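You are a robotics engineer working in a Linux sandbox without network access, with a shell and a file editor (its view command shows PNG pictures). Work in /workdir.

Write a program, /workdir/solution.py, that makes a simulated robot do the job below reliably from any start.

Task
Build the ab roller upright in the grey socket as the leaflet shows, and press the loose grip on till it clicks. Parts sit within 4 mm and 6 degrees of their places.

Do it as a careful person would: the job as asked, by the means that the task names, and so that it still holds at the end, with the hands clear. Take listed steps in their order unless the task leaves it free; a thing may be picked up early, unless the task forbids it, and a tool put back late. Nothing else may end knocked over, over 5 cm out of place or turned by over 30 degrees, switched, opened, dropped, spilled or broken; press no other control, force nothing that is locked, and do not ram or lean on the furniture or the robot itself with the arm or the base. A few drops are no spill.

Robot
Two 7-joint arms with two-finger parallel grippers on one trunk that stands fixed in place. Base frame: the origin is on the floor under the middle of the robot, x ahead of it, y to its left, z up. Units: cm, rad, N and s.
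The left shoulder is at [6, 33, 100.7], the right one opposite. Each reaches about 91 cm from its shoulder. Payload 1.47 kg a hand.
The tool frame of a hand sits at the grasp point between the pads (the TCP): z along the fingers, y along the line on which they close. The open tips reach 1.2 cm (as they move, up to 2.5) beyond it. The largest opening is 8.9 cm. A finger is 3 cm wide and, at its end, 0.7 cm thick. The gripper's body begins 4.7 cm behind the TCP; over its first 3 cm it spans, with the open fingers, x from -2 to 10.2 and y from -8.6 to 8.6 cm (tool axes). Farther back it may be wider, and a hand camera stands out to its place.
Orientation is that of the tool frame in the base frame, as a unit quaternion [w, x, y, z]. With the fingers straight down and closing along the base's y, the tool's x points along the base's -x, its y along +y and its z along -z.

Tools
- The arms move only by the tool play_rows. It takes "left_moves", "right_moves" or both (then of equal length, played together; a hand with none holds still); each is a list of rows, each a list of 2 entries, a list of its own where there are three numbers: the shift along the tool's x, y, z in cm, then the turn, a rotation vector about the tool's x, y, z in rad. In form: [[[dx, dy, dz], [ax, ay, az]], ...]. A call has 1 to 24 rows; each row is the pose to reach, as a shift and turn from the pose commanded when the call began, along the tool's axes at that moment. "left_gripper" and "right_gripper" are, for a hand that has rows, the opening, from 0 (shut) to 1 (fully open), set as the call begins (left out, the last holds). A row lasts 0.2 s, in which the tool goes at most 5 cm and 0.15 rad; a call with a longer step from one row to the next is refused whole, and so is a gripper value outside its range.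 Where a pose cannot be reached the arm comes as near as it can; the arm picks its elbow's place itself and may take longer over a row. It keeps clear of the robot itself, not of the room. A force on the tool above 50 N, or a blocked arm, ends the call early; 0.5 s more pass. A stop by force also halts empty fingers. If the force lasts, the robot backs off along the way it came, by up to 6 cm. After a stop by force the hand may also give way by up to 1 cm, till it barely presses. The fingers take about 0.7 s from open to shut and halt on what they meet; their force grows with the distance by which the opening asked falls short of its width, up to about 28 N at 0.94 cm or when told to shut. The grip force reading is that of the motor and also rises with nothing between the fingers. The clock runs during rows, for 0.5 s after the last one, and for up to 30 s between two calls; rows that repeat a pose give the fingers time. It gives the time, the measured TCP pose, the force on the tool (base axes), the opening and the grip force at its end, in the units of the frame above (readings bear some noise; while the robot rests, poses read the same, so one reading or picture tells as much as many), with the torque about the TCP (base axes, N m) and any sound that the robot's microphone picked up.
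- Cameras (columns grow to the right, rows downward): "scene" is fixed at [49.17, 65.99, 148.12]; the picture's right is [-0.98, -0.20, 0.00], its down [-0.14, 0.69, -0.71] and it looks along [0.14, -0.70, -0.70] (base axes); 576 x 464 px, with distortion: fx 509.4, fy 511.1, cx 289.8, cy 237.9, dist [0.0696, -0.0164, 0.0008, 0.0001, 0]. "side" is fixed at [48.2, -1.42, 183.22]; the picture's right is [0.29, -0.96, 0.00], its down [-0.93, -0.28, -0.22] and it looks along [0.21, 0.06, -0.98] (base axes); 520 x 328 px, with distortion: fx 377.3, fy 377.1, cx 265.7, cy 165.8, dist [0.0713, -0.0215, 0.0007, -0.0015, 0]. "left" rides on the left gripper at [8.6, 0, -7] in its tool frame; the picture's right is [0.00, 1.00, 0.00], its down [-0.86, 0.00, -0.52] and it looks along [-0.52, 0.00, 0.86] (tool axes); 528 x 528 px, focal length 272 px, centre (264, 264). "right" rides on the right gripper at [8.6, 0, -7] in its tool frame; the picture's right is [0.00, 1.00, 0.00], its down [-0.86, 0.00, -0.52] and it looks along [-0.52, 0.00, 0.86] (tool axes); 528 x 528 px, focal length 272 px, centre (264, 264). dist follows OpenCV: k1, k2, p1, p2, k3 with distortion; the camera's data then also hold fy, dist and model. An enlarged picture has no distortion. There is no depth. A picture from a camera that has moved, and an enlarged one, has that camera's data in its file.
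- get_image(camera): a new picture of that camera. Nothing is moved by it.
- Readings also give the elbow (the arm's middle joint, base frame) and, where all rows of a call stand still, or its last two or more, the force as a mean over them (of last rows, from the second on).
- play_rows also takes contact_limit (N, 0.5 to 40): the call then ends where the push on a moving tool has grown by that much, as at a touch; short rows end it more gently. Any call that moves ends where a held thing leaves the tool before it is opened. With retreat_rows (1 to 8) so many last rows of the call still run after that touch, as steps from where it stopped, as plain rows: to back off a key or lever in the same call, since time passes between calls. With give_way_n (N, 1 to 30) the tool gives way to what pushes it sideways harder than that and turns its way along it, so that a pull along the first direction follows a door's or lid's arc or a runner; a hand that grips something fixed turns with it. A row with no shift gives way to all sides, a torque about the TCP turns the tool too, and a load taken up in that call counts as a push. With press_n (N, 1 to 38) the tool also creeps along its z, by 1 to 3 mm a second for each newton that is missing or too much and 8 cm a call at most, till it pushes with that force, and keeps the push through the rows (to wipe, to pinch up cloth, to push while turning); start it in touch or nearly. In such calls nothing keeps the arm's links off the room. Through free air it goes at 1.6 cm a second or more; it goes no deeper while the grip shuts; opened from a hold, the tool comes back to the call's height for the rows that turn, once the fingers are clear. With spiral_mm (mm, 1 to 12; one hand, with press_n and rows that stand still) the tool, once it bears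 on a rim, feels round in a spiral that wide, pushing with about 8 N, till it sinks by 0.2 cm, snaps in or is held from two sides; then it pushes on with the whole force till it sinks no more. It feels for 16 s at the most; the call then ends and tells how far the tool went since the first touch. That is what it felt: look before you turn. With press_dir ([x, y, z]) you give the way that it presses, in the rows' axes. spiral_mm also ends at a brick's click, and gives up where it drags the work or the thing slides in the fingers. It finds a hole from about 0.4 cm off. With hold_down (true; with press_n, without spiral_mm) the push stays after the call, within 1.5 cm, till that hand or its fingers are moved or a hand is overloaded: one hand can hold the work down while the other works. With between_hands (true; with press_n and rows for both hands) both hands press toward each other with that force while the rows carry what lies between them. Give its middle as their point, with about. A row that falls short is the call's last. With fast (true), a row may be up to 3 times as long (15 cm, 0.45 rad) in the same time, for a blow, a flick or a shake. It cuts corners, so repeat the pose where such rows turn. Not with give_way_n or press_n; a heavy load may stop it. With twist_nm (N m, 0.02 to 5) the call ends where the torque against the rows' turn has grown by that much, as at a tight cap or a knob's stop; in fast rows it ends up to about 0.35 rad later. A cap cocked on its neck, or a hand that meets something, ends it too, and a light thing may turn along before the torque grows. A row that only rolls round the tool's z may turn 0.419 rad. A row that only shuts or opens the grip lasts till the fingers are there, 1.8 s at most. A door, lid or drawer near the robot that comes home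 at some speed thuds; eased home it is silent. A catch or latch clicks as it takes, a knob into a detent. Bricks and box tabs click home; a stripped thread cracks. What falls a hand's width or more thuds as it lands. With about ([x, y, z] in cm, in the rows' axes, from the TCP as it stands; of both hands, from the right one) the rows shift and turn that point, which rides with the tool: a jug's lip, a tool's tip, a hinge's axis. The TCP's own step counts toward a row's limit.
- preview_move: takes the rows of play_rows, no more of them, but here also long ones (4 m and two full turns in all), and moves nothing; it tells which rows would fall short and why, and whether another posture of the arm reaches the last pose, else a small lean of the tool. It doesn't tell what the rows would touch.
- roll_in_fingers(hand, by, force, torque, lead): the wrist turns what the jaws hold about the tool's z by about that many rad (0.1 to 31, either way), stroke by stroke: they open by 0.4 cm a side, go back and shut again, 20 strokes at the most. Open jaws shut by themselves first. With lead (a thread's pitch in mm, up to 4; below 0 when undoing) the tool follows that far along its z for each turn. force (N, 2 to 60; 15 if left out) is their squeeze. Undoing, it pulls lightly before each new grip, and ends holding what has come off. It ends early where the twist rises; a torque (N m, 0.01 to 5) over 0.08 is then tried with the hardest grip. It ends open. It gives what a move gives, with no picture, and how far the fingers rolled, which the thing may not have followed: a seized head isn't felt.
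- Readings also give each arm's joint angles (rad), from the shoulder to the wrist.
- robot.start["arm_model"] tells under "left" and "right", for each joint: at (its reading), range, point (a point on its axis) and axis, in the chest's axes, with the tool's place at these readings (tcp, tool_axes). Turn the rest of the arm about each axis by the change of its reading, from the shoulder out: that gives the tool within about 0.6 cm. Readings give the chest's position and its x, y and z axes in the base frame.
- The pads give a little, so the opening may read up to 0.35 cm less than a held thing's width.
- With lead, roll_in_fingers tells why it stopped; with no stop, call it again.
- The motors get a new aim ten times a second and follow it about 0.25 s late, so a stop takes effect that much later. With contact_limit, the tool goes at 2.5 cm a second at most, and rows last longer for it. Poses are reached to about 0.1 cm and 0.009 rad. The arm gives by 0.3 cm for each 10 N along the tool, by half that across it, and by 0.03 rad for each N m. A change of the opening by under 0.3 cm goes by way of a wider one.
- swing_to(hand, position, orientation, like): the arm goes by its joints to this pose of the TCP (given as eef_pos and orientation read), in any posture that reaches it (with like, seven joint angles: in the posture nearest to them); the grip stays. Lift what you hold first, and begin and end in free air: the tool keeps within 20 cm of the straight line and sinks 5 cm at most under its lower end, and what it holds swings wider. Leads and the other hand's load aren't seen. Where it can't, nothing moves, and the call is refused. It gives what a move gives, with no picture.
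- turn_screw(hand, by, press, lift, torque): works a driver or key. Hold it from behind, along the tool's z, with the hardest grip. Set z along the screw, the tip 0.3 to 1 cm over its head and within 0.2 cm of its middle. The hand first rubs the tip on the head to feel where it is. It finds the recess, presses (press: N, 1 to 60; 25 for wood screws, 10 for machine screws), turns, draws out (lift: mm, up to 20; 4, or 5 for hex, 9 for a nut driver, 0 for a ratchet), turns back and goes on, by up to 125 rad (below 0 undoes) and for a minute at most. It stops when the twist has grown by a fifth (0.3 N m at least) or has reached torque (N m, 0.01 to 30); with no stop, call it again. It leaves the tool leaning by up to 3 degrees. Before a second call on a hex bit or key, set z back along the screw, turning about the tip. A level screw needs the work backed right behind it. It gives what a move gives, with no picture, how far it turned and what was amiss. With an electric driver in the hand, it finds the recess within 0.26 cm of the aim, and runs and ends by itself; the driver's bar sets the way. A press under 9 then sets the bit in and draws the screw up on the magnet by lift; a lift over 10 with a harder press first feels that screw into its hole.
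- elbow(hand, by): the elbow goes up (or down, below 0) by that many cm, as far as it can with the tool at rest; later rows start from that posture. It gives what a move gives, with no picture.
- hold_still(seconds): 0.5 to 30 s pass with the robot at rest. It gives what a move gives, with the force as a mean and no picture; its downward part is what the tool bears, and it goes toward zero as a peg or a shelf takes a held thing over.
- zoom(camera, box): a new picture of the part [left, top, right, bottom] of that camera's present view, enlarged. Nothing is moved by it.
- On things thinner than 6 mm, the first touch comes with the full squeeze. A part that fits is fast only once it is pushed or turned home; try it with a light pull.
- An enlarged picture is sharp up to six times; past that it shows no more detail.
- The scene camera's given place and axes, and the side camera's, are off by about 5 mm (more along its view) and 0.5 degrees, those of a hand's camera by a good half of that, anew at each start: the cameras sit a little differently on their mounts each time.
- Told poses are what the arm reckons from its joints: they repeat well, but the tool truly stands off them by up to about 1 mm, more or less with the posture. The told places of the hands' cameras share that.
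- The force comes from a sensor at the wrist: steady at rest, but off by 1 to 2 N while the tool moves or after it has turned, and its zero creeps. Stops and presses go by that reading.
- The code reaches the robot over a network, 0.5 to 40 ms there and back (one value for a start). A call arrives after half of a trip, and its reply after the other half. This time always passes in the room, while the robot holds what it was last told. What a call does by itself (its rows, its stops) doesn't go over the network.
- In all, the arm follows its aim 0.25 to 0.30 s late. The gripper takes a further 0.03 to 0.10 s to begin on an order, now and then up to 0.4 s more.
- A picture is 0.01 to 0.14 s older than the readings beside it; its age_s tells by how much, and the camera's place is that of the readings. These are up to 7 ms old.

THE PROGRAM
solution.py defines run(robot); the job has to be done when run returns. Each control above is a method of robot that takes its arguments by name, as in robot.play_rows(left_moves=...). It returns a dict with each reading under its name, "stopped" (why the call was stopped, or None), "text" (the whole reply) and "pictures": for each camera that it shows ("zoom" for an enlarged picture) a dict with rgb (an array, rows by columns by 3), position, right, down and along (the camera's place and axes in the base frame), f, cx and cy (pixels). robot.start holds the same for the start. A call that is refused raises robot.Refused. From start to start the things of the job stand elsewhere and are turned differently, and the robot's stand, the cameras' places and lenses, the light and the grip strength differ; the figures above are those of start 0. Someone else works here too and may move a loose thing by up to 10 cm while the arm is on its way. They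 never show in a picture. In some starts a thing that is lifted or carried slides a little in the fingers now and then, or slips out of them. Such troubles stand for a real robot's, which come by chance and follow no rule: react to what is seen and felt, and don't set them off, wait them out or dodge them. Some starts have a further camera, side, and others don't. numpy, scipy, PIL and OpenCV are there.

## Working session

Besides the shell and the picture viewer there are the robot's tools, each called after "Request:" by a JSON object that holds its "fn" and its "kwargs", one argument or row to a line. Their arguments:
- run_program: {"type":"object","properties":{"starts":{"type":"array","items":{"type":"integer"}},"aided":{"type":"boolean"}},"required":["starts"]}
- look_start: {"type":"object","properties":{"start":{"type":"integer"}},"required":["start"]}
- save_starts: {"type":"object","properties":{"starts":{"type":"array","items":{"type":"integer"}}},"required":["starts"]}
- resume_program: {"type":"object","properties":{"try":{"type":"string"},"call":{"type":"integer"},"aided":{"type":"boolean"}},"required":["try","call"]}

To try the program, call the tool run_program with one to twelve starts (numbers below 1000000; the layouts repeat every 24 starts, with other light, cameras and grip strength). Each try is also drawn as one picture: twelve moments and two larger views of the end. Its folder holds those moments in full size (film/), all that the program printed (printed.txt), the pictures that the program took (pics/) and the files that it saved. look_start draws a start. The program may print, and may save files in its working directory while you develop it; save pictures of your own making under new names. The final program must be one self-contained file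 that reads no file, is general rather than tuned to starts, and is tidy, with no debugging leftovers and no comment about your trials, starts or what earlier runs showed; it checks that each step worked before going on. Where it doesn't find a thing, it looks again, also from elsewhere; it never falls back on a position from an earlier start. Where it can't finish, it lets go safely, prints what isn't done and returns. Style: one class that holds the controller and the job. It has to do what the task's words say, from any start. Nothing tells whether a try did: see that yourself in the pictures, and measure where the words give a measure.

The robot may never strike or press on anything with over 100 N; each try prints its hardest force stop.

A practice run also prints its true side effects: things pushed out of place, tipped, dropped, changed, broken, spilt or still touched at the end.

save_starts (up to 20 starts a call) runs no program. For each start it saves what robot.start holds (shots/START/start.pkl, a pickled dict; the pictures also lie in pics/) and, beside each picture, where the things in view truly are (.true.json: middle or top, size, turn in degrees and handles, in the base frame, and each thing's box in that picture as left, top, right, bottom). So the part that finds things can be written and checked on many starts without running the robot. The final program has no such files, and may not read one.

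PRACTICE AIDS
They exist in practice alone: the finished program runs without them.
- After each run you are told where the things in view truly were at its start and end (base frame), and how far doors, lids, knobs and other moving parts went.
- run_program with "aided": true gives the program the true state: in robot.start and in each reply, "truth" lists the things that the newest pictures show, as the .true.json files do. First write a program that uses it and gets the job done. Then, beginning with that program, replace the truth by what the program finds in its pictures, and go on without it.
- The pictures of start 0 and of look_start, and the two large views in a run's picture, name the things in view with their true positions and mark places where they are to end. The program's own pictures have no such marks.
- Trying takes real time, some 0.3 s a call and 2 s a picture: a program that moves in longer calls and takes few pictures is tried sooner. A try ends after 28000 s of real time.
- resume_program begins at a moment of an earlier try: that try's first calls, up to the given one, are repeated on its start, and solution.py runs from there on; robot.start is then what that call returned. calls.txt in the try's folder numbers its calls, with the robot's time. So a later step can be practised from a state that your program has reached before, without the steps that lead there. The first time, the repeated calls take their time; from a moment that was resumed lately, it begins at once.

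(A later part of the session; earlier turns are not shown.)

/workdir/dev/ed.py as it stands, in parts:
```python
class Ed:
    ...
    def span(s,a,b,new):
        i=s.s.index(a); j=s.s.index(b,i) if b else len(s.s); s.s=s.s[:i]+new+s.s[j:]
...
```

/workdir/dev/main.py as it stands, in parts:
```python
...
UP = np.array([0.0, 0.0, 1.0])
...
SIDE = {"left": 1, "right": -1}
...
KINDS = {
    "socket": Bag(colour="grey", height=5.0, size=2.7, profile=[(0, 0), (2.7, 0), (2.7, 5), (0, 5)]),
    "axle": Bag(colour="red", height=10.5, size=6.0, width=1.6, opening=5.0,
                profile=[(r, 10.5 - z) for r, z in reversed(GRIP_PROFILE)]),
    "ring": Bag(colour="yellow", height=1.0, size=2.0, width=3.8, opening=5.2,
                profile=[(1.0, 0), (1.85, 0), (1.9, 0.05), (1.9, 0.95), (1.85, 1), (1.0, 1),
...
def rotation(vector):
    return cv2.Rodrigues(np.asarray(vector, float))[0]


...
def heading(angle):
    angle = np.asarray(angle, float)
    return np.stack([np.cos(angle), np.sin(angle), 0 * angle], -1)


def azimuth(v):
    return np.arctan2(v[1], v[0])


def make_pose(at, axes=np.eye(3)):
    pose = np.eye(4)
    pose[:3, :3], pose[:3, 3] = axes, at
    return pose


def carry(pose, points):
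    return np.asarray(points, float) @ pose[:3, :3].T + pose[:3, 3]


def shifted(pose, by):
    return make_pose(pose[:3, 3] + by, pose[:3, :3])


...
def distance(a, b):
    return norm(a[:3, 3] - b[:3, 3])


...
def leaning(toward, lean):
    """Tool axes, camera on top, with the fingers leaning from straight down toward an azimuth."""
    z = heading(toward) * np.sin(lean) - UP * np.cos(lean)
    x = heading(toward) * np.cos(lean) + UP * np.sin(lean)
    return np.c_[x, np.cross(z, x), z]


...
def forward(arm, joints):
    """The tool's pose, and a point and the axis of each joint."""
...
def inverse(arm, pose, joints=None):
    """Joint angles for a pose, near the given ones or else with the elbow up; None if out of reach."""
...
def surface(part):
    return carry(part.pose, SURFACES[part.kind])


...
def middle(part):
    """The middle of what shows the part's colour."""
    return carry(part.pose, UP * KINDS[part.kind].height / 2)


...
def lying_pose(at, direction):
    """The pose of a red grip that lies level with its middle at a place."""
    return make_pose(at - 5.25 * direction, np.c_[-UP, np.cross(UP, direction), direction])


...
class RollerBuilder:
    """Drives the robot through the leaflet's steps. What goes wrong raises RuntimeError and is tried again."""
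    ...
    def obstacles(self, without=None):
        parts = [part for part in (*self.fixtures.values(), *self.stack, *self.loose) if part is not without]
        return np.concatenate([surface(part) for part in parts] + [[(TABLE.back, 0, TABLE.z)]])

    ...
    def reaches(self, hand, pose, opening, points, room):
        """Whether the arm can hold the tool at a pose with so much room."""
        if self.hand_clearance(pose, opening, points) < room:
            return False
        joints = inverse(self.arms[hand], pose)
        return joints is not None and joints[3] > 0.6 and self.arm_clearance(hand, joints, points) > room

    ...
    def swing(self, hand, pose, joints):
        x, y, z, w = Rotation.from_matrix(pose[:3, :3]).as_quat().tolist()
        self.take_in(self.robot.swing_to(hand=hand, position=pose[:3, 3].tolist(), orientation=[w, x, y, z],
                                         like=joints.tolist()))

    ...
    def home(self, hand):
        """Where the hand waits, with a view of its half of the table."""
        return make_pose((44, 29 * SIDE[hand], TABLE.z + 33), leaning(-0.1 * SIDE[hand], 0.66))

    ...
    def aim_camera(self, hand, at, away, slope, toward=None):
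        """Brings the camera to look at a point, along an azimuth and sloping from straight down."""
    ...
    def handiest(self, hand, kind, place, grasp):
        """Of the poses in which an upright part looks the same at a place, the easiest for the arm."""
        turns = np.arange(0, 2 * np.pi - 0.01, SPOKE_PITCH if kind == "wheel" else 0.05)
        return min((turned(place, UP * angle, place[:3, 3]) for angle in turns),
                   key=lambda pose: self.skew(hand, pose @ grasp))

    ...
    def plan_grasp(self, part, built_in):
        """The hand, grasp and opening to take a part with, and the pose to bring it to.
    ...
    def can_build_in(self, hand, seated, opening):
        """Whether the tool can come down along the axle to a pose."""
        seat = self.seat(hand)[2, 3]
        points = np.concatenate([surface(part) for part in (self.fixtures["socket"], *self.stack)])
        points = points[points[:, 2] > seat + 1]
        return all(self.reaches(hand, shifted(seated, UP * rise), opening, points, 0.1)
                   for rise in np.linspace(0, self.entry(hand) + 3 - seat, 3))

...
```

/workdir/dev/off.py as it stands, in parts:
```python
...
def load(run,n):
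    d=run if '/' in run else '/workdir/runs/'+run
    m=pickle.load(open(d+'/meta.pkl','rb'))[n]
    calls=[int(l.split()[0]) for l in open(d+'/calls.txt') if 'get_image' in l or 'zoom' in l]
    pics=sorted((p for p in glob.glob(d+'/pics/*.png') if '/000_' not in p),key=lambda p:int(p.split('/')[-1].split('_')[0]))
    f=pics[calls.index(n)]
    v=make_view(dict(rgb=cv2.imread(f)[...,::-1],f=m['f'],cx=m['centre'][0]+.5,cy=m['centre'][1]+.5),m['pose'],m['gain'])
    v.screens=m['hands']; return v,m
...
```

```bash
cd /workdir; cat dev/off.py; cat dev/wrap.py; cat dev/fault.py; cat dev/sum.py; ls dev runs | head -80
```

```text
"""offline helpers: load a view of a run"""
import sys,pickle,glob,cv2,numpy as np
sys.path.insert(0,'/workdir/dev')
sys.dont_write_bytecode=True
from main import *
np.set_printoptions(precision=2,suppress=True,linewidth=200)
def load(run,n):
    d=run if '/' in run else '/workdir/runs/'+run
    m=pickle.load(open(d+'/meta.pkl','rb'))[n]
    calls=[int(l.split()[0]) for l in open(d+'/calls.txt') if 'get_image' in l or 'zoom' in l]
    pics=sorted((p for p in glob.glob(d+'/pics/*.png') if '/000_' not in p),key=lambda p:int(p.split('/')[-1].split('_')[0]))
    f=pics[calls.index(n)]
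    v=make_view(dict(rgb=cv2.imread(f)[...,::-1],f=m['f'],cx=m['centre'][0]+.5,cy=m['centre'][1]+.5),m['pose'],m['gain'])
    v.screens=m['hands']; return v,m
def tool(m,h):
    w,x,y,z=m['readings'][h+'_orientation']
    return make_pose(m['readings'][h+'_eef_pos'],Rotation.from_quat([x,y,z,w]).as_matrix())
def draw(v,p,name):
    im=(v.rgb.clip(0,1)*255).astype(np.uint8)[...,::-1].copy()
    for q in (p if isinstance(p,list) else [p]):
        pts=carry(q.pose,outline(q.kind,carry(inv(q.pose),v.eye))[0])
        for u in project(v,pts[visible(v,pts)]): cv2.circle(im,tuple(np.round(u).astype(int).tolist()),1,(0,255,0),-1)
    cv2.imwrite(name,im)

import re
def fits(pat,who,kind):
    for d in sorted(glob.glob('/workdir/runs/'+pat)):
        seen=set()
        for l in open(d+'/printed.txt'):
            m=re.match(rf'   fit {who} {kind} pic (\d+)',l)
            if m and m[1] not in seen: seen.add(m[1]); yield d,int(m[1])
def truth(m,kind,c):
    return min((t for t in m['truth'] if t['name'].endswith(kind)),key=lambda t:norm(c-t['centre']))


# ======================= development wrapper =======================
import pickle, sys, time
np.set_printoptions(precision=2, suppress=True, linewidth=220)
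class Spy:
    def __init__(s, robot):
        s.r = robot; s.start = robot.start; s.Refused = robot.Refused; s.n = 0; s.truth = robot.start.get('truth') or []
    def hold(s, l):
        h = B.held
        if not h or not l.get('truth'): return ''
        w, x, y, z = l[h.hand + '_orientation']
        T = make_pose(l[h.hand + '_eef_pos'], Rotation.from_quat([x, y, z, w]).as_matrix())
        t = min((t for t in l['truth'] if t['name'].endswith(h.kind)), key=lambda t: norm(T[:3, 3] - t['centre']), default=None)
        return f"IN {carry(inv(T), t['centre']).round(1)} tilt {t['tilt']}" if t else ''
    def __getattr__(s, name):
        def call(**kw):
            s.n += 1
            f = sys._getframe(1); names = []
            while f and len(names) < 4:
                if f.f_code.co_name not in ('run', 'move', '<listcomp>', '<genexpr>', '<module>', 'w') and not f.f_code.co_name.startswith(('_', 'run_')): names.append(f.f_code.co_name)
                f = f.f_back
            l = getattr(s.r, name)(**kw)
            if l.get('truth'): s.truth = l['truth']
            h = kw.get('hand') or ('left' if 'left_moves' in kw else 'right')
            if 't' in l:
                extra = {k: v for k, v in l.items() if k not in ('t', 'stopped', 'text', 'pictures', 'truth') and not k.startswith(('left_', 'right_', 'chest')) and 'joints allow' not in k and not k.startswith('stopped')}
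                print(f'#{s.n}', l['t'], '<'.join(n for n in names[:3] if n not in ('advance', 'persist')), h[0], l[h + '_eef_pos'], 'F', l[h + '_ft_force'], 'J', np.round(l[h + '_joint angles'], 1).tolist(), 'w', l[h + '_grip_width'], l[h + '_gripper_force'], s.hold(l), ('STOP ' + l['stopped'][8:90].replace('the force on the tool changed by as much as was asked', 'touch')[:60]) if l['stopped'] else '', ('EXTRA ' + str(extra)) if extra else '')
            return l
        return call
_fit = fit
def _desc(p):
    if p.kind == 'fingers': return f'{inv(p.pose)[:3,3]} sup {p.support:.2f}'
    c = carry(p.pose, UP * (AXLE_LENGTH if p.kind == 'axle' else KINDS[p.kind].height) / 2)
    t = min((t for t in SPY.truth if t['name'].endswith(p.kind)), key=lambda t: norm(c - t['centre']), default=None)
    return f'{c} z {p.pose[:3,2]*57.3} yaw {np.degrees(azimuth(p.pose[:3,0])):.0f} sup {p.support:.2f}' + (f" err {c-t['centre']} tilt {t['tilt']} yaw {t['yaw']}" if t else '')
def fit(views, kind, pose, *a, **k):
    p = _fit(views, kind, pose, *a, **k)
    who = sys._getframe(1).f_code.co_name
    if who not in ('find_parts', 'fit_red', '<listcomp>') and (who != 'fit_disc' or len(views) > 1):
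        print('   fit', who, kind, 'pic', getattr(views[-1], 'n', '-'), _desc(p))
        v = views[-1]
        if hasattr(v, 'n'):
            im = (v.rgb.clip(0, 1) * 255).astype(np.uint8)[..., ::-1].copy()
            pts = carry(p.pose, outline(kind, carry(inv(p.pose), v.eye))[0])
            for u in project(v, pts[visible(v, pts)]): cv2.circle(im, tuple(np.round(u).astype(int).tolist()), 1, (0, 255, 0), -1)
            cv2.putText(im, f'{v.n} {who} {p.support:.2f}', (4, 16), 0, .6, (0, 255, 255), 2)
            cv2.imwrite(f'f{v.n:03d}.jpg', im)
    return p
class Dbg(RollerBuilder):
    def look(s, hand, *a, **k):
        v = super().look(hand, *a, **k); v.n = SPY.n
        META[v.n] = dict(pose=v.pose, f=v.f, centre=v.centre, hands=v.screens, gain=s.cameras[hand].gain, hand=hand, truth=SPY.truth, stack=list(s.stack), fixtures=dict(s.fixtures), loose=list(s.loose), sockets=dict(s.sockets),
                         held=s.held and Bag(**vars(s.held)), readings={k: v for k, v in s.readings.items() if k not in ('pictures', 'text', 'truth')})
        return v
    def survey(s):
        v = super().survey()
        print('   survey', '; '.join(f'{p.kind} {middle(p)} {p.support:.2f}' for p in s.loose))
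        return v
    def advance(s):
        print('=====', STEPS[len(s.stack)], len(s.stack)); return super().advance()
    def measure(s, p):
        try: p = super().measure(p)
        except RuntimeError as e: print('!! measure', e); raise
        print('   measured', p.kind, _desc(p)); return p
    def sits_right(s, p):
        off = inv(s.seat(s.bringer)) @ p.pose; r = super().sits_right(p)
        print('   sits' if r else '!! sits not', p.kind, off[:3, 3], f'slant {np.degrees(slant(off)):.1f} spin {np.degrees(azimuth(off[:3, 0])):.1f} sup {p.support:.2f}',
              [int(wrap(t['yaw'] + 90, 72)) for t in sorted(SPY.truth, key=lambda t: t['centre'][2]) if 'wheel' in t['name'] and t['centre'][2] > 80])
        return r
META = {}
def run(robot):
    global SPY, B
    SPY = Spy(robot); B = Dbg(SPY)
    try: B.run()
    finally:
        pickle.dump(META, open('meta.pkl', 'wb'))
        print('cpu', round(time.process_time(), 1)); print(' ' * 2500, 'end')

# ======================= development fault injection =======================
FAULT_STEPS = [1, 2, 3, 3, 4, 5, 5]
FAULT_PHASES = [('cross', 0, 1), ('rise', 0.2, 1)]
FAULT_N = 2
class Faulty:
    def __init__(s, robot):
        s.r = robot; s.start = robot.start; s.Refused = robot.Refused
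        s.rng = np.random.default_rng(int(robot.start['pictures']['left']['rgb'].sum()))
        s.todo = {int(i): (lambda p: (p[0], s.rng.uniform(*p[1:])))(FAULT_PHASES[s.rng.integers(len(FAULT_PHASES))]) for i in s.rng.choice(FAULT_STEPS, FAULT_N, replace=False)}
        print('FAULTS', s.todo)
    def __getattr__(s, name): return getattr(s.r, name)
_move = RollerBuilder.move
def move(s, hand, *poses, step=2.5, opening=None, limit=None):
    who = sys._getframe(1).f_code.co_name; n = len(s.stack)
    if who == 'travel' and s.bringer: who = 'cross'
    elif who == 'travel' and poses[-1][2, 3] > s.tool(hand)[2, 3] + 10: who = 'rise'
    if s.held and s.held.hand == hand and n in FAULTY.todo and who == FAULTY.todo[n][0]:
        path = between([s.tool(hand), *poses], min(step, 1))
        k = max(1, int(FAULTY.todo.pop(n)[1] * len(path)))
        stopped = _move(s, hand, *path[:k], step=step * 1.05, limit=limit)
        if stopped: return stopped
        print('!! FAULT', s.held.kind, 'at', s.held_part().pose[:3, 3].round(1))
        s.set_fingers(hand, s.opening(hand) + 1.2); s.set_fingers(hand, 0)
        return 'stopped in row 1: injected'
    return _move(s, hand, *poses, step=step, opening=opening, limit=limit)
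Dbg.move = move
_run = run
def run(robot):
    global FAULTY
    FAULTY = Faulty(robot); _run(FAULTY)
import sys,re,glob,numpy as np
for d in sorted(sum((glob.glob(f'/workdir/runs/{a}*') for a in sys.argv[1:]),[]),key=lambda p:(p.split('_')[0],int(re.sub(r'\D','',p.split('_')[1])))):
    out=[];cur=None;last=None
    for l in open(d+'/printed.txt'):
        if l.startswith('====='): cur=l.split()[1];last=None
        m=re.search(r'IN \[(.*?)\] tilt (\d+)',l)
        if m:
            v=np.array(m[1].split(),float)
            if last is not None and .35<np.abs(v-last).max()<2.3 and 'set_fingers' not in l and 'left the' not in l: out.append(f'{l.split()[0]} {cur} slid {(v-last).round(1)} tilt {m[2]} in {l.split()[2]}')
            last=v
        elif l.startswith('#') and 'set_fingers' in l: last=None
        if 'left the' in l: out.append(f"{l.split()[0]} {cur} SLIP at {l[l.index('['):l.index(']')+1]}")
        elif 'STOP' in l and ' lower' not in l and ' press' not in l: out.append(f"{l.split()[0]} {cur} {l.split()[2].split('<')[0]} {l[l.index('STOP'):][:52].strip()}")
        m=re.search(r"'heard': '(.*?)'",l)
        if m and 'left the' not in l and not (m[1]=='snap' and cur=='grip'): out.append(f'{l.split()[0]} {cur} heard {m[1]}')
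        if l.startswith(('!!','Runtime','Not done','Done','Trouble')) and not (out and 'SLIP' in out[-1] and 'not in the fingers' in l) or 'Error' in l: out.append(l.strip()[:110].replace(': the roller stands in its socket, and the grip has clicked.',''))
    o=[]
    for x in out:
        if 'not in the fingers' in x and o and ('FAULT' in o[-1] or 'heard' in o[-1]): continue
        if 'heard thud' in x: continue
        key=re.sub(r'#\d+|row \d+','',x)
        if sum(re.sub(r'#\d+|row \d+','',y)==key for y in o)<2: o.append(x)
    print(d.split('/')[-1],'|',' | '.join(x.replace('Trouble: the ','T:').replace(' hand): touch; the',')') for x in o[:20]))
    J=np.array([eval(m) for m in re.findall(r' J (\[.*?\])',open(d+'/printed.txt').read())])
    if len(J): print('      max|j3,j5,j7|',np.abs(J[:,[2,4,6]]).max(0),'unwinds',open(d+'/printed.txt').read().count('<unwind'), re.findall(r'sits wheel.*spin (\S+) sup \S+ (\[.*\])',open(d+'/printed.txt').read()))
dev:
e1.py
e2.py
ed.py
f.sh
fault.py
lib0.py
main.py
main_v1.py
mk.sh
mont.py
off.py
sum.py
vis0.py
wind.py
wrap.py

runs:
003_start15
004_start0
005_start0
007_start0
008_start0
009_start1
009_start2
009_start3
009_start4
009_start5
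009_start6
010_start10
010_start11
010_start12
010_start13
010_start3
010_start7
010_start8
010_start9
011_start11
011_start13
011_start3
011_start8
012_start14
012_start15
012_start16
012_start17
012_start18
012_start19
012_start8
012_start9
013_start20
013_start21
013_start22
013_start23
013_start24
013_start25
013_start26
013_start28
014_start26
015_start29
015_start30
015_start31
015_start32
015_start33
015_start34
015_start35
015_start36
016_start37
016_start38
016_start39
016_start40
016_start41
016_start42
017_start37
018_start37
019_start43
019_start44
019_start45
019_start46
019_start47
019_start48
```

```bash
cd /workdir; ls runs/020_start50 | head -20; grep -n "Trouble" runs/020_start50/printed.txt | head -20; grep -n "Trouble" runs/020_start54/printed.txt | head -20;  grep -n "Trouble" runs/020_start52/printed.txt | head -20
```

```text
calls.txt
f014.jpg
f015.jpg
f020.jpg
f021.jpg
f029.jpg
f032.jpg
f042.jpg
f045.jpg
f047.jpg
f056.jpg
f064.jpg
f066.jpg
f076.jpg
f078.jpg
f096.jpg
f098.jpg
f1008.jpg
f1019.jpg
f1029.jpg
68:Trouble: the ring is no longer where it was.
89:Trouble: the ring is not in the fingers.
108:Trouble: the ring is not in the fingers.
182:Trouble: the wheel is not in the fingers.
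287:Trouble: the ring is not in the fingers.
306:Trouble: the ring is not in the fingers.
356:Trouble: the grip is not in the fingers.
489:Trouble: no loose grip is to be seen where a hand can take it.
603:Trouble: no loose grip is to be seen where a hand can take it.
718:Trouble: no loose grip is to be seen where a hand can take it.
827:Trouble: no loose grip is to be seen where a hand can take it.
944:Trouble: no loose grip is to be seen where a hand can take it.
1059:Trouble: no loose grip is to be seen where a hand can take it.
1173:Trouble: no loose grip is to be seen where a hand can take it.
1283:Trouble: no loose grip is to be seen where a hand can take it.
1397:Trouble: no loose grip is to be seen where a hand can take it.
1511:Trouble: no loose grip is to be seen where a hand can take it.
1631:Trouble: no loose grip is to be seen where a hand can take it.
69:Trouble: the ring is not in the fingers.
88:Trouble: the ring is not in the fingers.
135:Trouble: the wheel is no longer where it was.
149:Trouble: the wheel is not in the fingers.
209:Trouble: the wheel is not in the fingers.
274:Trouble: no loose wheel is to be seen where a hand can take it.
312:Trouble: no loose wheel is to be seen where a hand can take it.
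366:Trouble: no loose wheel is to be seen where a hand can take it.
404:Trouble: no loose wheel is to be seen where a hand can take it.
444:Trouble: no loose wheel is to be seen where a hand can take it.
480:Trouble: no loose wheel is to be seen where a hand can take it.
519:Trouble: no loose wheel is to be seen where a hand can take it.
558:Trouble: no loose wheel is to be seen where a hand can take it.
596:Trouble: no loose wheel is to be seen where a hand can take it.
634:Trouble: no loose wheel is to be seen where a hand can take it.
672:Trouble: no loose wheel is to be seen where a hand can take it.
75:Trouble: the ring is not in the fingers.
88:Trouble: the right hand did not arrive (stopped in row 4 (right hand): the arm was blocked (forearm on something outside); the commanded pose is now the measured one).
101:Trouble: the right hand did not arrive (stopped in row 5 (right hand): the arm was blocked (forearm on something outside); the commanded pose is now the measured one).
116:Trouble: the fingers met something above the ring.
129:Trouble: the right hand did not arrive (stopped in row 5 (right hand): the arm was blocked (forearm on something outside); the commanded pose is now the measured one).
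142:Trouble: the right hand did not arrive (it fell short).
155:Trouble: the right hand did not arrive (stopped in row 5 (right hand): the arm was blocked (forearm on something outside); the commanded pose is now the measured one).
168:Trouble: the right hand did not arrive (it fell short).
184:Trouble: the fingers met something above the ring.
197:Trouble: the right hand did not arrive (stopped in row 5 (right hand): the arm was blocked (forearm on something outside); the commanded pose is now the measured one).
210:Trouble: the right hand did not arrive (stopped in row 5 (right hand): the arm was blocked (forearm on something outside); the commanded pose is now the measured one).
224:Trouble: the right hand did not arrive (stopped in row 5 (right hand): the arm was blocked (forearm on something outside); the commanded pose is now the measured one).
```

```bash
cd /workdir; sed -n 345,400p runs/020_start50/printed.txt | cut -c1-230; cat > /tmp/a.py <<'E'
from off import *
b=RollerBuilder(Bag(start=pickle.load(open('/workdir/shots/50/start.pkl','rb')),Refused=KeyError))
for h in SIDE:
    tool_,at,ax=forward(b.arms[h],inverse(b.arms[h],b.home(h)))
    print(h); print(np.c_[carry(inv(tool_),at), ax@tool_[:3,:3]])
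E
PYTHONPATH=dev python -B /tmp/a.py
```

```text
   fit measure grip pic 297 [ 62.27 -40.48  79.08] z [-0.28 -0.12 57.3 ] yaw -0 sup 1.00 err [-0.03 -0.08 -0.12] tilt 0 yaw -86.0
   measured grip [ 62.27 -40.48  79.08] z [-0.28 -0.12 57.3 ] yaw -0 sup 1.00 err [-0.03 -0.08 -0.12] tilt 0 yaw -86.0
#298 476.5 travel<take r [61.75, -40.4, 88.08] F [0.2, -0.2, 0.1] J [-0.2, 0.4, 0.1, 2.5, 0.0, -0.9, -0.1] w 6.0 0.0   
   fit take grip pic 299 [ 62.23 -40.49  79.08] z [-0.28 -0.12 57.3 ] yaw 0 sup 1.00 err [-0.07 -0.09 -0.12] tilt 0 yaw -86.0
#300 480.6 take r [61.78, -40.44, 81.11] F [-0.1, 0.3, 0.3] J [-0.2, 0.7, 0.1, 2.4, 0.0, -1.1, -0.1] w 5.96 0.0   
#301 482.4 set_fingers<take r [61.8, -40.44, 81.15] F [0.3, 0.0, 0.3] J [-0.2, 0.7, 0.1, 2.4, 0.0, -1.1, -0.1] w 2.92 27.6   
#302 484.1 take r [61.62, -40.41, 86.05] F [0.1, 0.2, -0.1] J [-0.2, 0.5, 0.1, 2.5, 0.0, -1.0, -0.1] w 2.92 27.9 IN [-1.5 -0.1  1.3] tilt 0  
#303 485.7 travel<raise_by_socket<bring r [66.16, -40.41, 86.03] F [0.0, 0.1, -0.1] J [-0.2, 0.6, 0.1, 2.4, 0.0, -0.9, -0.1] w 2.92 27.2 IN [-1.5 -0.1  1.3] tilt 0  
#304 488.3 travel<raise_by_socket<bring r [68.33, -22.84, 86.12] F [-0.3, 0.4, -0.8] J [0.0, 0.6, 0.2, 2.3, 0.1, -0.8, -0.2] w 2.92 27.4 IN [-1.5 -0.1  1.3] tilt 0  
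#305 489.3 swing<unwind<travel r [68.33, -22.82, 86.15] F [-0.1, 0.3, -0.8] J [0.2, 0.6, 0.0, 2.3, 0.0, -0.8, -0.0] w 2.92 28.0 IN [-1.5 -0.1  1.3] tilt 0  
#306 493.7 travel<raise_by_socket<bring r [75.95, -22.49, 112.2] F [-0.2, 0.2, -0.1] J [0.1, 0.2, 0.1, 1.9, -0.0, -0.1, -0.0] w 0.0 22.4 IN [-31.   -5.6  19.5] tilt 94 STOP in row 15 (right hand): the held thing left the tool; the
Trouble: the grip is not in the fingers.
===== grip 5
#307 495.7 set_fingers<let_go<free_hand r [75.95, -22.47, 112.21] F [0.0, 0.4, -0.1] J [0.1, 0.2, 0.1, 1.9, -0.0, -0.1, -0.0] w 6.04 0.1 IN [-31.   -5.6  19.5] tilt 94  
#308 497.6 let_go<free_hand r [75.94, -22.49, 118.23] F [0.0, 0.5, -0.4] J [0.1, 0.2, 0.1, 1.8, -0.0, 0.1, -0.0] w 6.04 0.1   
#309 501.0 travel<go_home<survey r [43.97, -28.94, 106.94] F [0.1, -0.1, 0.5] J [0.0, -0.8, 0.1, 2.7, 0.1, 0.6, -0.0] w 6.04 0.1   
#310 502.6 set_fingers<go_home<survey r [43.98, -28.94, 106.93] F [-0.2, -0.2, 0.3] J [0.0, -0.8, 0.1, 2.7, 0.1, 0.6, -0.0] w 8.88 0.1   
   survey grip [ 79.54 -15.79  74.62] 1.00; wheel [69.85 52.85 82.61] 0.09; wheel [56.57 53.49 75.5 ] 0.00
#313 507.5 travel<aim_camera<measure r [73.93, -16.97, 98.99] F [0.0, -0.3, 0.2] J [0.1, 0.5, 0.2, 1.4, -0.1, 0.9, 0.1] w 8.88 0.0   
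#314 508.5 swing<unwind<travel r [73.92, -16.98, 98.94] F [-0.2, 0.2, 0.3] J [0.2, 0.5, 0.0, 1.4, -0.0, 0.9, 0.0] w 8.88 0.1   
#316 513.5 travel<aim_camera<measure r [44.07, -28.99, 107.11] F [0.1, 0.2, 0.2] J [0.2, -0.8, -0.0, 2.7, -0.1, 0.6, 0.1] w 8.88 0.0   
#317 516.7 travel<aim_camera<measure r [66.29, -19.03, 82.57] F [-0.3, 0.4, 0.2] J [0.1, 0.6, 0.2, 2.3, 0.1, -0.8, -0.2] w 8.88 0.0   
#318 517.9 swing<unwind<travel r [66.26, -19.0, 82.53] F [-0.4, 0.6, 0.0] J [0.2, 0.6, 0.0, 2.3, 0.0, -0.8, -0.0] w 8.88 0.1   
#319 518.8 travel<aim_camera<measure r [66.34, -19.03, 82.57] F [0.0, 0.7, 0.1] J [0.2, 0.6, 0.0, 2.3, 0.0, -0.8, -0.0] w 8.88 0.0   
   fit measure grip pic 320 [ 78.76 -16.2   75.57] z [23.29 52.18 -4.22] yaw -114 sup 0.80 err [ 0.06 -0.1  -0.23] tilt 94 yaw -16.0
   measured grip [ 78.76 -16.2   75.57] z [23.29 52.18 -4.22] yaw -114 sup 0.80 err [ 0.06 -0.1  -0.23] tilt 94 yaw -16.0
#321 521.8 travel<aim_camera<search r [52.41, -19.88, 101.47] F [-0.3, -0.1, 0.1] J [0.0, -0.3, 0.2, 2.4, 0.2, 0.6, -0.1] w 8.88 0.1   
#322 522.9 swing<unwind<travel r [52.41, -19.92, 101.46] F [0.0, 0.1, 0.4] J [0.3, -0.3, 0.0, 2.4, 0.0, 0.6, -0.0] w 8.88 0.0   
#324 526.0 travel<aim_camera<measure r [73.93, -17.33, 98.72] F [-0.2, 0.1, 0.3] J [0.2, 0.5, -0.0, 1.4, 0.0, 0.9, -0.0] w 8.88 0.1   
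#326 531.1 travel<aim_camera<measure r [43.97, -29.01, 106.99] F [0.0, 0.4, 0.1] J [0.2, -0.8, -0.1, 2.7, -0.1, 0.6, 0.1] w 8.88 0.0   
#327 534.3 travel<aim_camera<measure r [66.29, -19.27, 82.63] F [0.0, 0.4, -0.1] J [0.0, 0.6, 0.3, 2.3, 0.1, -0.8, -0.2] w 8.88 0.1   
#328 535.4 swing<unwind<travel r [66.31, -19.25, 82.6] F [0.3, 0.5, 0.0] J [0.2, 0.6, 0.0, 2.3, 0.0, -0.8, -0.0] w 8.88 0.0   
#329 536.4 travel<aim_camera<measure r [66.2, -19.1, 82.59] F [0.1, 0.7, 0.1] J [0.2, 0.6, 0.0, 2.3, 0.0, -0.8, -0.0] w 8.88 0.1   
   fit measure grip pic 330 [ 78.7  -16.21  75.6 ] z [23.32 52.16 -4.41] yaw -114 sup 0.79 err [-0.   -0.11 -0.2 ] tilt 94 yaw -16.0
   measured grip [ 78.7  -16.21  75.6 ] z [23.32 52.16 -4.41] yaw -114 sup 0.79 err [-0.   -0.11 -0.2 ] tilt 94 yaw -16.0
#331 540.1 travel<go_home<search r [44.0, -29.01, 107.12] F [0.0, 0.2, 0.2] J [0.0, -0.8, 0.1, 2.7, 0.1, 0.6, -0.1] w 8.88 0.1   
#332 543.2 travel<aim_camera<search l [52.97, 11.22, 101.32] F [0.1, 0.7, 0.0] J [0.3, -0.2, 0.1, 2.3, 0.0, 0.5, -0.0] w 8.84 0.0   
#334 545.8 travel<go_home<measure l [43.9, 29.1, 107.02] F [0.3, 0.5, -0.1] J [0.1, -0.8, -0.0, 2.7, -0.0, 0.6, 0.0] w 8.84 0.0   
#335 548.9 travel<aim_camera<measure r [73.08, -17.49, 99.99] F [-0.1, 0.7, 0.9] J [0.1, 0.5, 0.2, 1.4, -0.1, 0.9, 0.1] w 8.88 0.0   
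#336 550.0 swing<unwind<travel r [73.12, -17.52, 100.04] F [0.0, 0.1, 0.4] J [0.2, 0.5, 0.0, 1.4, -0.0, 0.9, 0.0] w 8.88 0.0   
#338 554.7 travel<aim_camera<measure r [43.9, -28.93, 106.93] F [0.0, 0.4, 0.1] J [0.2, -0.8, -0.0, 2.7, -0.1, 0.6, 0.1] w 8.88 0.1   
#339 557.9 travel<aim_camera<measure r [66.25, -19.14, 82.47] F [-0.1, 0.5, -0.1] J [0.0, 0.7, 0.3, 2.3, 0.1, -0.8, -0.2] w 8.88 0.1   
#340 558.9 swing<unwind<travel r [66.26, -19.13, 82.46] F [-0.1, 0.7, 0.2] J [0.2, 0.6, 0.0, 2.3, 0.0, -0.8, -0.0] w 8.88 0.1   
#341 559.9 travel<aim_camera<measure r [66.18, -19.08, 82.49] F [0.2, 0.5, 0.0] J [0.2, 0.6, 0.0, 2.3, 0.0, -0.8, -0.0] w 8.88 0.0   
   fit measure grip pic 342 [ 78.69 -16.22  75.59] z [23.32 52.16 -4.35] yaw -114 sup 0.79 err [-0.01 -0.12 -0.21] tilt 94 yaw -16.0
   measured grip [ 78.69 -16.22  75.59] z [23.32 52.16 -4.35] yaw -114 sup 0.79 err [-0.01 -0.12 -0.21] tilt 94 yaw -16.0
#343 563.6 travel<go_home<search r [43.96, -29.0, 107.01] F [0.0, 0.4, 0.4] J [-0.0, -0.8, 0.1, 2.7, 0.1, 0.6, -0.1] w 8.88 0.0   
#344 566.8 travel<aim_camera<search l [58.05, 1.8, 107.49] F [-0.3, 0.2, -0.4] J [0.4, -0.0, 0.2, 2.2, 0.0, -0.0, -0.0] w 8.84 0.1   
#345 567.8 swing<unwind<travel l [58.06, 1.8, 107.5] F [-0.1, 0.4, -0.2] J [0.4, -0.0, 0.2, 2.2, 0.0, -0.0, -0.0] w 8.84 0.0   
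#346 568.8 swing<unwind<travel l [58.06, 1.8, 107.5] F [-0.1, 0.5, -0.2] J [0.4, -0.0, 0.2, 2.2, 0.0, -0.0, -0.0] w 8.84 0.1   
#347 569.7 swing<unwind<travel l [58.06, 1.8, 107.5] F [-0.1, 0.5, 0.0] J [0.4, -0.0, 0.2, 2.2, 0.0, -0.0, -0.0] w 8.84 0.0   
#348 570.7 swing<unwind<travel l [58.06, 1.8, 107.5] F [-0.2, 0.6, -0.2] J [0.4, -0.0, 0.2, 2.2, 0.0, -0.0, -0.0] w 8.84 0.1   
#349 571.7 swing<unwind<travel l [58.06, 1.8, 107.5] F [0.0, 0.5, -0.3] J [0.4, -0.0, 0.2, 2.2, 0.0, -0.0, -0.0] w 8.84 0.1   
#350 572.6 swing<unwind<travel l [58.06, 1.8, 107.5] F [0.2, 0.6, -0.1] J [0.4, -0.0, 0.2, 2.2, 0.0, -0.0, -0.0] w 8.84 0.1   
#351 573.6 swing<unwind<travel l [58.06, 1.8, 107.5] F [0.0, 0.6, 0.0] J [0.4, -0.0, 0.2, 2.2, 0.0, -0.0, -0.0] w 8.84 0.1   
#352 574.6 swing<unwind<travel l [58.06, 1.8, 107.5] F [0.2, 0.4, -0.1] J [0.4, -0.0, 0.2, 2.2, 0.0, -0.0, -0.0] w 8.84 0.0   Traceback (most recent call last):
  File "/tmp/a.py", line 1, in <module>
    from off import *
  File "/workdir/dev/off.py", line 2, in <module>
    import sys,pickle,glob,cv2,numpy as np
ModuleNotFoundError: No module named 'cv2'
```

```bash
cd /workdir; echo $PYTHONPATH; PYTHONPATH=dev:$PYTHONPATH python -B /tmp/a.py; cat dev/ed.py; sed -n 200,240p runs/020_start54/printed.txt | cut -c1-200
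```

```text
left
[[-34.03  -0.19 -18.45  -0.61  -0.     0.79]
 [-34.03  -0.19 -18.45   0.    -1.     0.  ]
 [-38.83  -0.21 -47.36   0.16   0.     0.99]
 [-33.66  -0.18 -48.22   0.01  -1.    -0.  ]
 [ -7.59  -0.04 -24.68  -0.58  -0.    -0.82]
 [ -7.59  -0.04 -24.68   0.01  -1.     0.  ]
 [  0.01  -0.   -14.98  -0.    -0.    -1.  ]]
right
[[-34.03   0.19 -18.45   0.61  -0.    -0.79]
 [-34.03   0.19 -18.45  -0.    -1.    -0.  ]
 [-38.85   0.21 -47.36  -0.16   0.    -0.99]
 [-33.67   0.17 -48.21  -0.01  -1.     0.  ]
 [ -7.61   0.04 -24.68   0.58  -0.     0.82]
 [ -7.61   0.04 -24.68  -0.01  -1.     0.  ]
 [ -0.     0.   -14.98  -0.    -0.     1.  ]]
class Ed:
    def __init__(s,p='/workdir/dev/main.py'): s.p=p; s.s=open(p).read()
    def sub(s,a,b,all=False):
        assert s.s.count(a)>=1 and (all or s.s.count(a)==1),(s.s.count(a),a)
        s.s=s.s.replace(a,b)
    def span(s,a,b,new):
        i=s.s.index(a); j=s.s.index(b,i) if b else len(s.s); s.s=s.s[:i]+new+s.s[j:]
    def __enter__(s): return s
    def __exit__(s,t,*a):
        if t is None: open(s.p,'w').write(s.s)
#191 294.4 travel<raise_by_socket<bring r [69.92, -33.19, 90.23] F [0.0, 0.1, -1.6] J [0.1, 0.4, -0.1, 2.0, -0.0, 0.3, 0.1] w 1.84 27.6 IN [-0.4  7.1  1.9] tilt 3  
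#192 296.7 travel<raise_by_socket<bring r [74.66, -21.47, 90.23] F [-0.4, 0.1, -1.5] J [0.2, 0.5, 0.0, 1.7, -0.1, 0.4, 0.1] w 1.84 28.2 IN [-0.4  7.   1.9] tilt 3  
#193 299.3 travel<raise_by_socket<bring r [74.29, -21.59, 108.22] F [-0.3, 0.1, -1.7] J [0.4, 0.4, -0.2, 1.3, -0.2, 0.9, 0.6] w 1.84 27.7 IN [-0.4  7.1  2. ] tilt 4  
#194 300.2 swing<unwind<travel r [74.29, -21.64, 108.2] F [0.1, 0.1, -1.8] J [0.3, 0.4, -0.0, 1.3, -0.3, 0.9, 0.7] w 1.84 27.7 IN [-0.4  7.   1.9] tilt 3  
   fit see_held wheel pic 195 [ 72.69 -28.58 106.27] z [-2.89  1.69 57.2 ] yaw -36 sup 0.96 err [-0.01 -0.08 -0.03] tilt 3 yaw -35.0
#196 301.6 travel<bring r [73.83, -18.72, 108.34] F [-0.2, 0.0, -1.4] J [0.3, 0.4, -0.0, 1.3, -0.3, 1.0, 0.7] w 1.84 27.5 IN [-0.3  7.1  1.9] tilt 3  
!! FAULT wheel at [ 72.5 -25.8 104.9]
#197 303.2 set_fingers<travel<bring r [73.81, -18.72, 108.25] F [-0.1, 0.1, 0.0] J [0.3, 0.4, -0.0, 1.3, -0.3, 1.0, 0.7] w 3.08 0.1 IN [-15.2 -11.4  14.1] tilt 0  EXTRA {'heard': 'thud'}
#198 304.9 set_fingers<travel<bring r [73.81, -18.72, 108.25] F [0.0, 0.0, 0.1] J [0.3, 0.4, -0.0, 1.3, -0.3, 1.0, 0.7] w 0.0 22.1 IN [-15.2 -11.4  14.1] tilt 0  
Trouble: the wheel is not in the fingers.
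===== wheel 3
#199 306.4 set_fingers<let_go<free_hand r [73.81, -18.72, 108.25] F [-0.2, 0.0, 0.2] J [0.3, 0.4, -0.0, 1.3, -0.3, 1.0, 0.7] w 3.6 0.0 IN [-15.2 -11.4  14.1] tilt 0  
#200 308.3 let_go<free_hand r [73.79, -18.79, 114.27] F [0.2, -0.1, -0.2] J [0.3, 0.5, -0.0, 1.1, -0.3, 1.1, 0.6] w 3.6 0.1   
#201 310.5 travel<aim_camera<find_built_in r [65.64, -8.25, 110.07] F [0.0, -0.1, 0.0] J [0.2, 0.3, 0.2, 1.4, -0.1, 1.1, 0.0] w 8.88 0.2   
#202 311.5 swing<unwind<travel r [65.67, -8.26, 110.09] F [-0.5, -0.1, -0.1] J [0.4, 0.3, 0.0, 1.4, 0.0, 1.1, -0.0] w 8.88 0.0   
   fit find_built_in wheel pic 203 [70.97 -5.98 88.43] z [ 0.31 -0.4  57.3 ] yaw -90 sup 1.00 err [-0.03  0.02 -0.07] tilt 0 yaw -161.0
#204 312.5 travel<aim_camera<find_built_in r [65.62, -8.18, 113.06] F [-0.2, 0.2, 0.3] J [0.4, 0.3, 0.0, 1.2, -0.0, 1.2, 0.0] w 8.88 0.1   
   fit find_built_in wheel pic 205 [70.98 -6.01 88.42] z [ 0.04  0.22 57.3 ] yaw -90 sup 1.00 err [-0.02 -0.01 -0.08] tilt 0 yaw -161.0
#206 313.6 travel<aim_camera<find_built_in r [65.64, -8.21, 115.85] F [-0.3, 0.4, -0.2] J [0.4, 0.4, 0.0, 1.1, -0.0, 1.3, 0.0] w 8.88 0.0   
   fit find_built_in wheel pic 207 [71.   -6.01 88.37] z [ 0.01  0.15 57.3 ] yaw -90 sup 1.00 err [-0.   -0.01 -0.13] tilt 0 yaw -161.0
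#208 315.2 travel<aim_camera<find_built_in r [65.72, -8.22, 106.94] F [0.0, 0.1, 0.2] J [0.4, 0.3, 0.0, 1.5, -0.0, 1.0, 0.0] w 8.88 0.0   
   fit find_built_in wheel pic 209 [71.   -6.02 88.42] z [-0.21  0.41 57.3 ] yaw -90 sup 1.00 err [-0.   -0.02 -0.08] tilt 0 yaw -161.0
   sits wheel [ 0.02  0.02 -0.04] slant 0.5 spin 0.5 sup 1.00 [1]
#210 318.3 travel<go_home<survey r [44.02, -29.07, 107.02] F [-0.2, 0.0, 0.5] J [0.2, -0.8, -0.1, 2.7, -0.1, 0.6, 0.1] w 8.88 0.0   
   survey ring [ 60.99 -32.14  74.5 ] 1.00; grip [ 52.85 -43.32  79.11] 1.00; wheel [85.01 -6.35 76.59] 0.66
#213 323.3 travel<aim_camera<measure r [73.77, -10.14, 106.38] F [-0.1, 0.0, 0.1] J [0.3, 0.4, 0.0, 1.4, -0.0, 0.8, 0.0] w 8.88 0.0   
!! measure the right camera finds no place to look from
#215 326.2 travel<aim_camera<search r [52.39, -19.65, 101.3] F [0.0, 0.0, -0.1] J [0.3, -0.3, 0.0, 2.4, -0.0, 0.5, 0.0] w 8.88 0.0   
!! measure the right camera finds no place to look from
#217 328.7 travel<go_home<search r [44.05, -29.0, 107.01] F [0.1, 0.1, -0.5] J [0.2, -0.8, -0.1, 2.7, -0.1, 0.6, 0.1] w 8.88 0.0   
#218 331.1 travel<aim_camera<search l [53.01, 11.16, 101.35] F [0.0, 0.1, 0.1] J [0.3, -0.2, 0.1, 2.3, 0.1, 0.5, -0.0] w 8.88 0.1   
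#220 333.7 travel<go_home<measure l [43.91, 29.07, 106.98] F [0.1, -0.3, 0.1] J [0.1, -0.8, 0.0, 2.7, -0.0, 0.6, 0.0] w 8.88 0.0   
!! measure the right camera finds no place to look from
#221 337.0 travel<aim_camera<search l [58.1, 1.79, 104.59] F [0.0, -0.2, -0.1] J [0.3, 0.0, 0.2, 2.3, -0.0, -0.1, 0.0] w 8.88 0.0   
#222 338.0 swing<unwind<travel l [58.1, 1.78, 104.63] F [-0.1, -0.3, 0.0] J [0.3, 0.0, 0.2, 2.3, -0.0, -0.1, 0.0] w 8.88 0.0   
#223 339.0 swing<unwind<travel l [58.1, 1.78, 104.63] F [-0.1, -0.2, 0.0] J [0.3, 0.0, 0.2, 2.3, -0.0, -0.1, 0.0] w 8.88 0.1   
#224 339.9 swing<unwind<travel l [58.1, 1.78, 104.63] F [-0.1, -0.3, -0.1] J [0.3, 0.0, 0.2, 2.3, -0.0, -0.1, 0.0] w 8.88 0.1   
#225 340.9 swing<unwind<travel l [58.1, 1.78, 104.63] F [-0.2, -0.3, -0.1] J [0.3, 0.0, 0.2, 2.3, -0.0, -0.1, 0.0] w 8.88 0.0   
#226 341.8 swing<unwind<travel l [58.1, 1.78, 104.63] F [-0.2, -0.3, 0.0] J [0.3, 0.0, 0.2, 2.3, -0.0, -0.1, 0.0] w 8.88 0.0   
#227 342.8 swing<unwind<travel l [58.1, 1.78, 104.63] F [-0.3, -0.4, 0.0] J [0.3, 0.0, 0.2, 2.3, -0.0, -0.1, 0.0] w 8.88 0.0   
#228 343.8 swing<unwind<travel l [58.1, 1.78, 104.63] F [-0.2, -0.2, 0.0] J [0.3, 0.0, 0.2, 2.3, -0.0, -0.1, 0.0] w 8.88 0.0   
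```

```bash
cd /workdir; cat > /tmp/e.py <<'E'
from ed import Ed
with Ed() as e:
    e.span('''        tool, at, _ = forward(self.arms[hand], joints)
        wrist =''','''            line = np.linspace(a, b, 8)''','''        tool, at, axes = forward(self.arms[hand], joints)
        flange, wrist = carry(tool, [(0, 0, -20), (0, 0, -24.7)])
        room = np.inf
        for a, b, radius in ((flange, wrist, 4.5), (wrist, at[5], 5.0), (at[5], at[3], 5.5),
                             (at[5] - 4.5 * axes[5], at[5] + 4.5 * axes[5], 5.0)):
''')
    e.span('''        tidy = inverse(arm, pose)
        for _ in range(0 if''','''    def home(self''','''        tidy, last = inverse(arm, pose), np.inf
        while tidy is not None:
            joints = self.joints(hand)
            drift = np.abs(tidy - joints).max()
            nearer = inverse(arm, pose, joints + (tidy - joints) * 0.45 / max(drift, 0.45))
            if not 0.15 < drift < last - 0.1 or nearer is None or np.abs(tidy - nearer).max() > drift - 0.1:
                return
            if distance(forward(arm, (joints + nearer) / 2)[0], forward(arm, joints)[0]) > 0.8:
                return
            self.swing(hand, pose, nearer)
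            last = drift

''')
E
export PYTHONPATH=dev:$PYTHONPATH; python -B /tmp/e.py
cat > dev/cover.py <<'E'
from off import *
import time
m=pickle.load(open('/workdir/runs/020_start50/meta.pkl','rb'))[320]
start=pickle.load(open('/workdir/shots/50/start.pkl','rb'))
kind=sys.argv[1]; n=int(sys.argv[2]); N=int(sys.argv[3]); R=float(sys.argv[4])
rng=np.random.default_rng(1)
class B(RollerBuilder):
    def travel(s,*a,**k): pass
res={}
for i in range(N):
    b=B(Bag(start=start,Refused=KeyError))
    b.stack=m['stack'][:n]; b.fixtures=m['fixtures']; b.sockets=m['sockets']
    tree=cKDTree(b.obstacles())
    while True:
        c=np.array([71,-6,0])+heading(rng.uniform(0,7))*R*np.sqrt(rng.uniform()); a=rng.uniform(-np.pi,np.pi)
        if kind=='grip': pose=lying_pose(c+75.8*UP,heading(a))
        else: pose=make_pose(c+74*UP,rotation(UP*a))
        p=Bag(kind=kind,pose=pose,support=1,floor=74)
        s=surface(p); loc=carry(inv(b.fixtures['socket'].pose),c)
        if tree.query(s)[0].min()>.4 and s[:,0].max()<89.5 and c[0]>49 and (np.abs(loc[:2])>(7,6)).any(): break
    b.loose=[p]; t=time.time()
    hand='left' if c[1]>0 else 'right'; size=KINDS[kind].size
    try:
        b.aim_camera(hand,middle(p),19+size,0.0); b.aim_camera(hand,middle(p),17+size,0.4); r='see '
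    except RuntimeError: r='BLIND '
    try:
        plan=b.plan_grasp(p,False); r+='ok' if plan.seat is not None else 'makeshift'
    except RuntimeError as e: r+='NONE'
    res[r]=res.get(r,0)+1
    if r!='see ok': print(c[:2].round(1),int(np.degrees(a)),r,round(time.time()-t,1))
print(kind,n,res)
E
(python -B dev/cover.py grip 5 100 25 > /tmp/c1.txt &  python -B dev/cover.py ring 4 100 22 > /tmp/c2.txt; python -B dev/cover.py wheel 3 60 28 > /tmp/c3.txt; wait); cat /tmp/c?.txt
```

```text
[84.1 -1.1] -27 BLIND NONE 1.5
[77.2  8. ] -65 see NONE 1.7
[83.8 -5.5] -28 BLIND NONE 1.8
[ 78.2 -24.9] -24 see NONE 4.1
[80.5  1.8] -87 see NONE 1.1
[82.1  0.2] 94 see NONE 3.1
[57.1  3.3] -47 see NONE 1.1
[79.1  1.8] -77 see NONE 1.0
[85.1  1.2] -73 see NONE 2.1
[79.3 -9.1] 84 BLIND NONE 0.9
[75.   9.2] -96 see NONE 1.0
[55.8 -5.8] -8 see NONE 1.0
[ 82.8 -19.9] 40 see NONE 2.7
[81.5 -3.5] 62 BLIND NONE 2.6
[79.4  9.8] -128 see NONE 0.9
[80.9 -2.7] -110 BLIND NONE 1.0
[81.2  5. ] -146 see NONE 1.1
[71.9 10.1] -13 see NONE 2.7
[80.4  6.4] -57 see NONE 2.6
[83.   6.1] -146 see NONE 1.0
[ 55.7 -11.6] 27 see NONE 0.9
[73.4  6.1] -2 see NONE 1.6
[ 55.9 -14.5] 14 see NONE 1.1
[77.  10.4] -44 see NONE 2.5
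[78.2  9. ] -21 see NONE 2.7
[ 66.6 -20.8] 63 see NONE 1.0
[74.2 11. ] -41 see NONE 2.6
[83.9  3.4] -72 see NONE 2.1
[ 68.5 -19. ] 76 see NONE 1.1
[ 74.4 -19.5] 4 see NONE 2.7
[76.9  5.7] -28 see NONE 1.5
[82.7  4.4] -130 see NONE 1.0
[79.9 13.2] -37 see NONE 3.0
[82.9  3.7] -15 see NONE 1.3
[87.2 -6.7] -84 BLIND NONE 1.4
[84.3 -4.1] 101 BLIND NONE 1.8
[81.1 -4.2] 89 BLIND NONE 1.1
[82.6  1.8] -88 see NONE 1.2
grip 5 {'BLIND NONE': 8, 'see ok': 62, 'see NONE': 30}
[82.5 -1.7] -27 BLIND NONE 5.6
[ 83.4 -12.6] 17 BLIND ok 0.3
[86.4 -1.6] -14 BLIND NONE 4.3
[87.   1.4] 126 BLIND ok 0.2
[85.3 -6.3] 32 BLIND NONE 4.0
[82.3 -5.5] -28 BLIND NONE 4.1
[79.4  0.9] -87 see NONE 3.5
[80.7 -0.5] 94 BLIND ok 2.0
[83.4  0.3] -73 BLIND ok 3.3
[ 83.7 -11.3] 170 BLIND ok 3.3
[79.5  1.3] 125 see NONE 3.7
[80.2 -3.8] 62 BLIND NONE 3.2
[79.7 -3.1] -110 BLIND NONE 2.9
[83.3 -7.1] -172 BLIND NONE 4.2
[85.  -8.3] -150 BLIND ok 2.2
[ 86.8 -17.5] 149 BLIND ok 0.2
[84.2  0.9] 121 BLIND ok 0.2
[83.6 -0.8] 21 BLIND ok 2.4
[ 79.3 -10.2] 45 BLIND NONE 3.2
[86.7 -4.3] -70 BLIND NONE 3.1
[ 83.5 -14.3] -81 BLIND ok 0.2
ring 4 {'see ok': 79, 'BLIND NONE': 9, 'BLIND ok': 10, 'see NONE': 2}
wheel 3 {'see ok': 60}
```

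```bash
cd /workdir; cp dev/main.py dev/main_v3.py; cat > /tmp/e.py <<'E'
from ed import Ed
with Ed() as e:
    e.span('''        else:
            spots = (13.2''','''    def plan_grasp''','''        else:
            spots = (13.2, 15.0, 18.0) if part.kind == "axle" else (7.0, 5.5, 8.5)
            leans = (1.15, 1.35) if part.kind == "axle" else (1.15, 1.35, 1.6, 2.0, 2.4, -1.6, -1.15, -0.75)
            for off, lean, spot, depth in product(np.arange(-3, 4) * 0.25, leans, spots, (0.7, 1.1, 1.5, 1.9)):
                toward = azimuth(to_part @ UP * -np.sign(lean)) + off
                yield (abs(off) + 2 * abs(lean - 1.2) + depth + abs(spot - spots[0]) / 3,
                       grasp(toward, lean, spot * UP, (0, 0, depth)))

''')
    e.span('''        out = part.pose[:3, 2] if part.kind == "wheel" else UP
        makeshift''','''        if makeshift is None''','''        makeshift = None
        for (opening, room), (_, hand, grasp) in product(((kind.opening, 0.35), (kind.width + 0.8, 0.1)), options):
            pose = part.pose @ grasp
            for out in [part.pose[:3, 2]] if part.kind == "wheel" else [UP, -pose[:3, 2]]:
                if all(self.reaches(hand, shifted(pose, out * by), opening, points, room) for by in (0, 2.5, 6)):
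                    break
            else:
                continue
            seat = self.seat(hand) if built_in else self.handiest(hand, part.kind, self.seat(hand), grasp)
            plan = Bag(part=part, built_in=built_in, hand=hand, grasp=grasp, opening=opening, out=out, seat=seat)
            if built_in or self.can_build_in(hand, seat @ grasp, kind.width):
                return plan
            makeshift = makeshift or plan
''')
    e.span('''        for farther, flatter in ((0, 0), (4, 0)''','''            eye = at''','''        changes = ((0, 0), (4, 0), (0, 0.25), (4, -0.2), (9, 0), (4, 0.5), (14, 0.2), (6, 0.75))
        for aside, (farther, flatter) in product((0, -0.6, -1.2, 0.6, 1.2), changes):
            sight = leaning(toward + aside * SIDE[hand], slope + flatter)[:, 2]
''')
E
export PYTHONPATH=dev:$PYTHONPATH; python -B /tmp/e.py
(python -B dev/cover.py grip 5 100 25 > /tmp/c1.txt &  python -B dev/cover.py ring 4 100 22 > /tmp/c2.txt;  wait); cat /tmp/c[12].txt
```

```text
[84.1 -1.1] -27 see NONE 12.2
[83.8 -5.5] -28 see NONE 8.4
[80.5  1.8] -87 see NONE 6.9
[82.1  0.2] 94 see NONE 10.7
[79.1  1.8] -77 see NONE 5.0
[85.1  1.2] -73 see NONE 12.7
[79.3 -9.1] 84 see NONE 4.7
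[81.5 -3.5] 62 see NONE 9.5
[80.9 -2.7] -110 see NONE 7.0
[83.9  3.4] -72 see NONE 16.2
[ 68.5 -19. ] 76 see makeshift 5.7
[82.7  4.4] -130 see makeshift 7.3
[87.2 -6.7] -84 see NONE 6.5
[84.3 -4.1] 101 see NONE 13.8
[81.1 -4.2] 89 see NONE 6.9
[82.6  1.8] -88 see NONE 6.8
grip 5 {'see NONE': 14, 'see ok': 84, 'see makeshift': 2}
[82.5 -1.7] -27 BLIND ok 0.4
[86.4 -1.6] -14 BLIND NONE 7.6
[82.3 -5.5] -28 BLIND NONE 8.3
[79.4  0.9] -87 see NONE 6.1
[80.7 -0.5] 94 BLIND ok 3.5
[79.5  1.3] 125 see NONE 6.1
[80.2 -3.8] 62 BLIND NONE 7.0
[79.7 -3.1] -110 BLIND NONE 5.6
[ 79.3 -10.2] 45 see NONE 6.9
[86.7 -4.3] -70 see NONE 9.6
ring 4 {'see ok': 90, 'BLIND ok': 2, 'BLIND NONE': 4, 'see NONE': 4}
```

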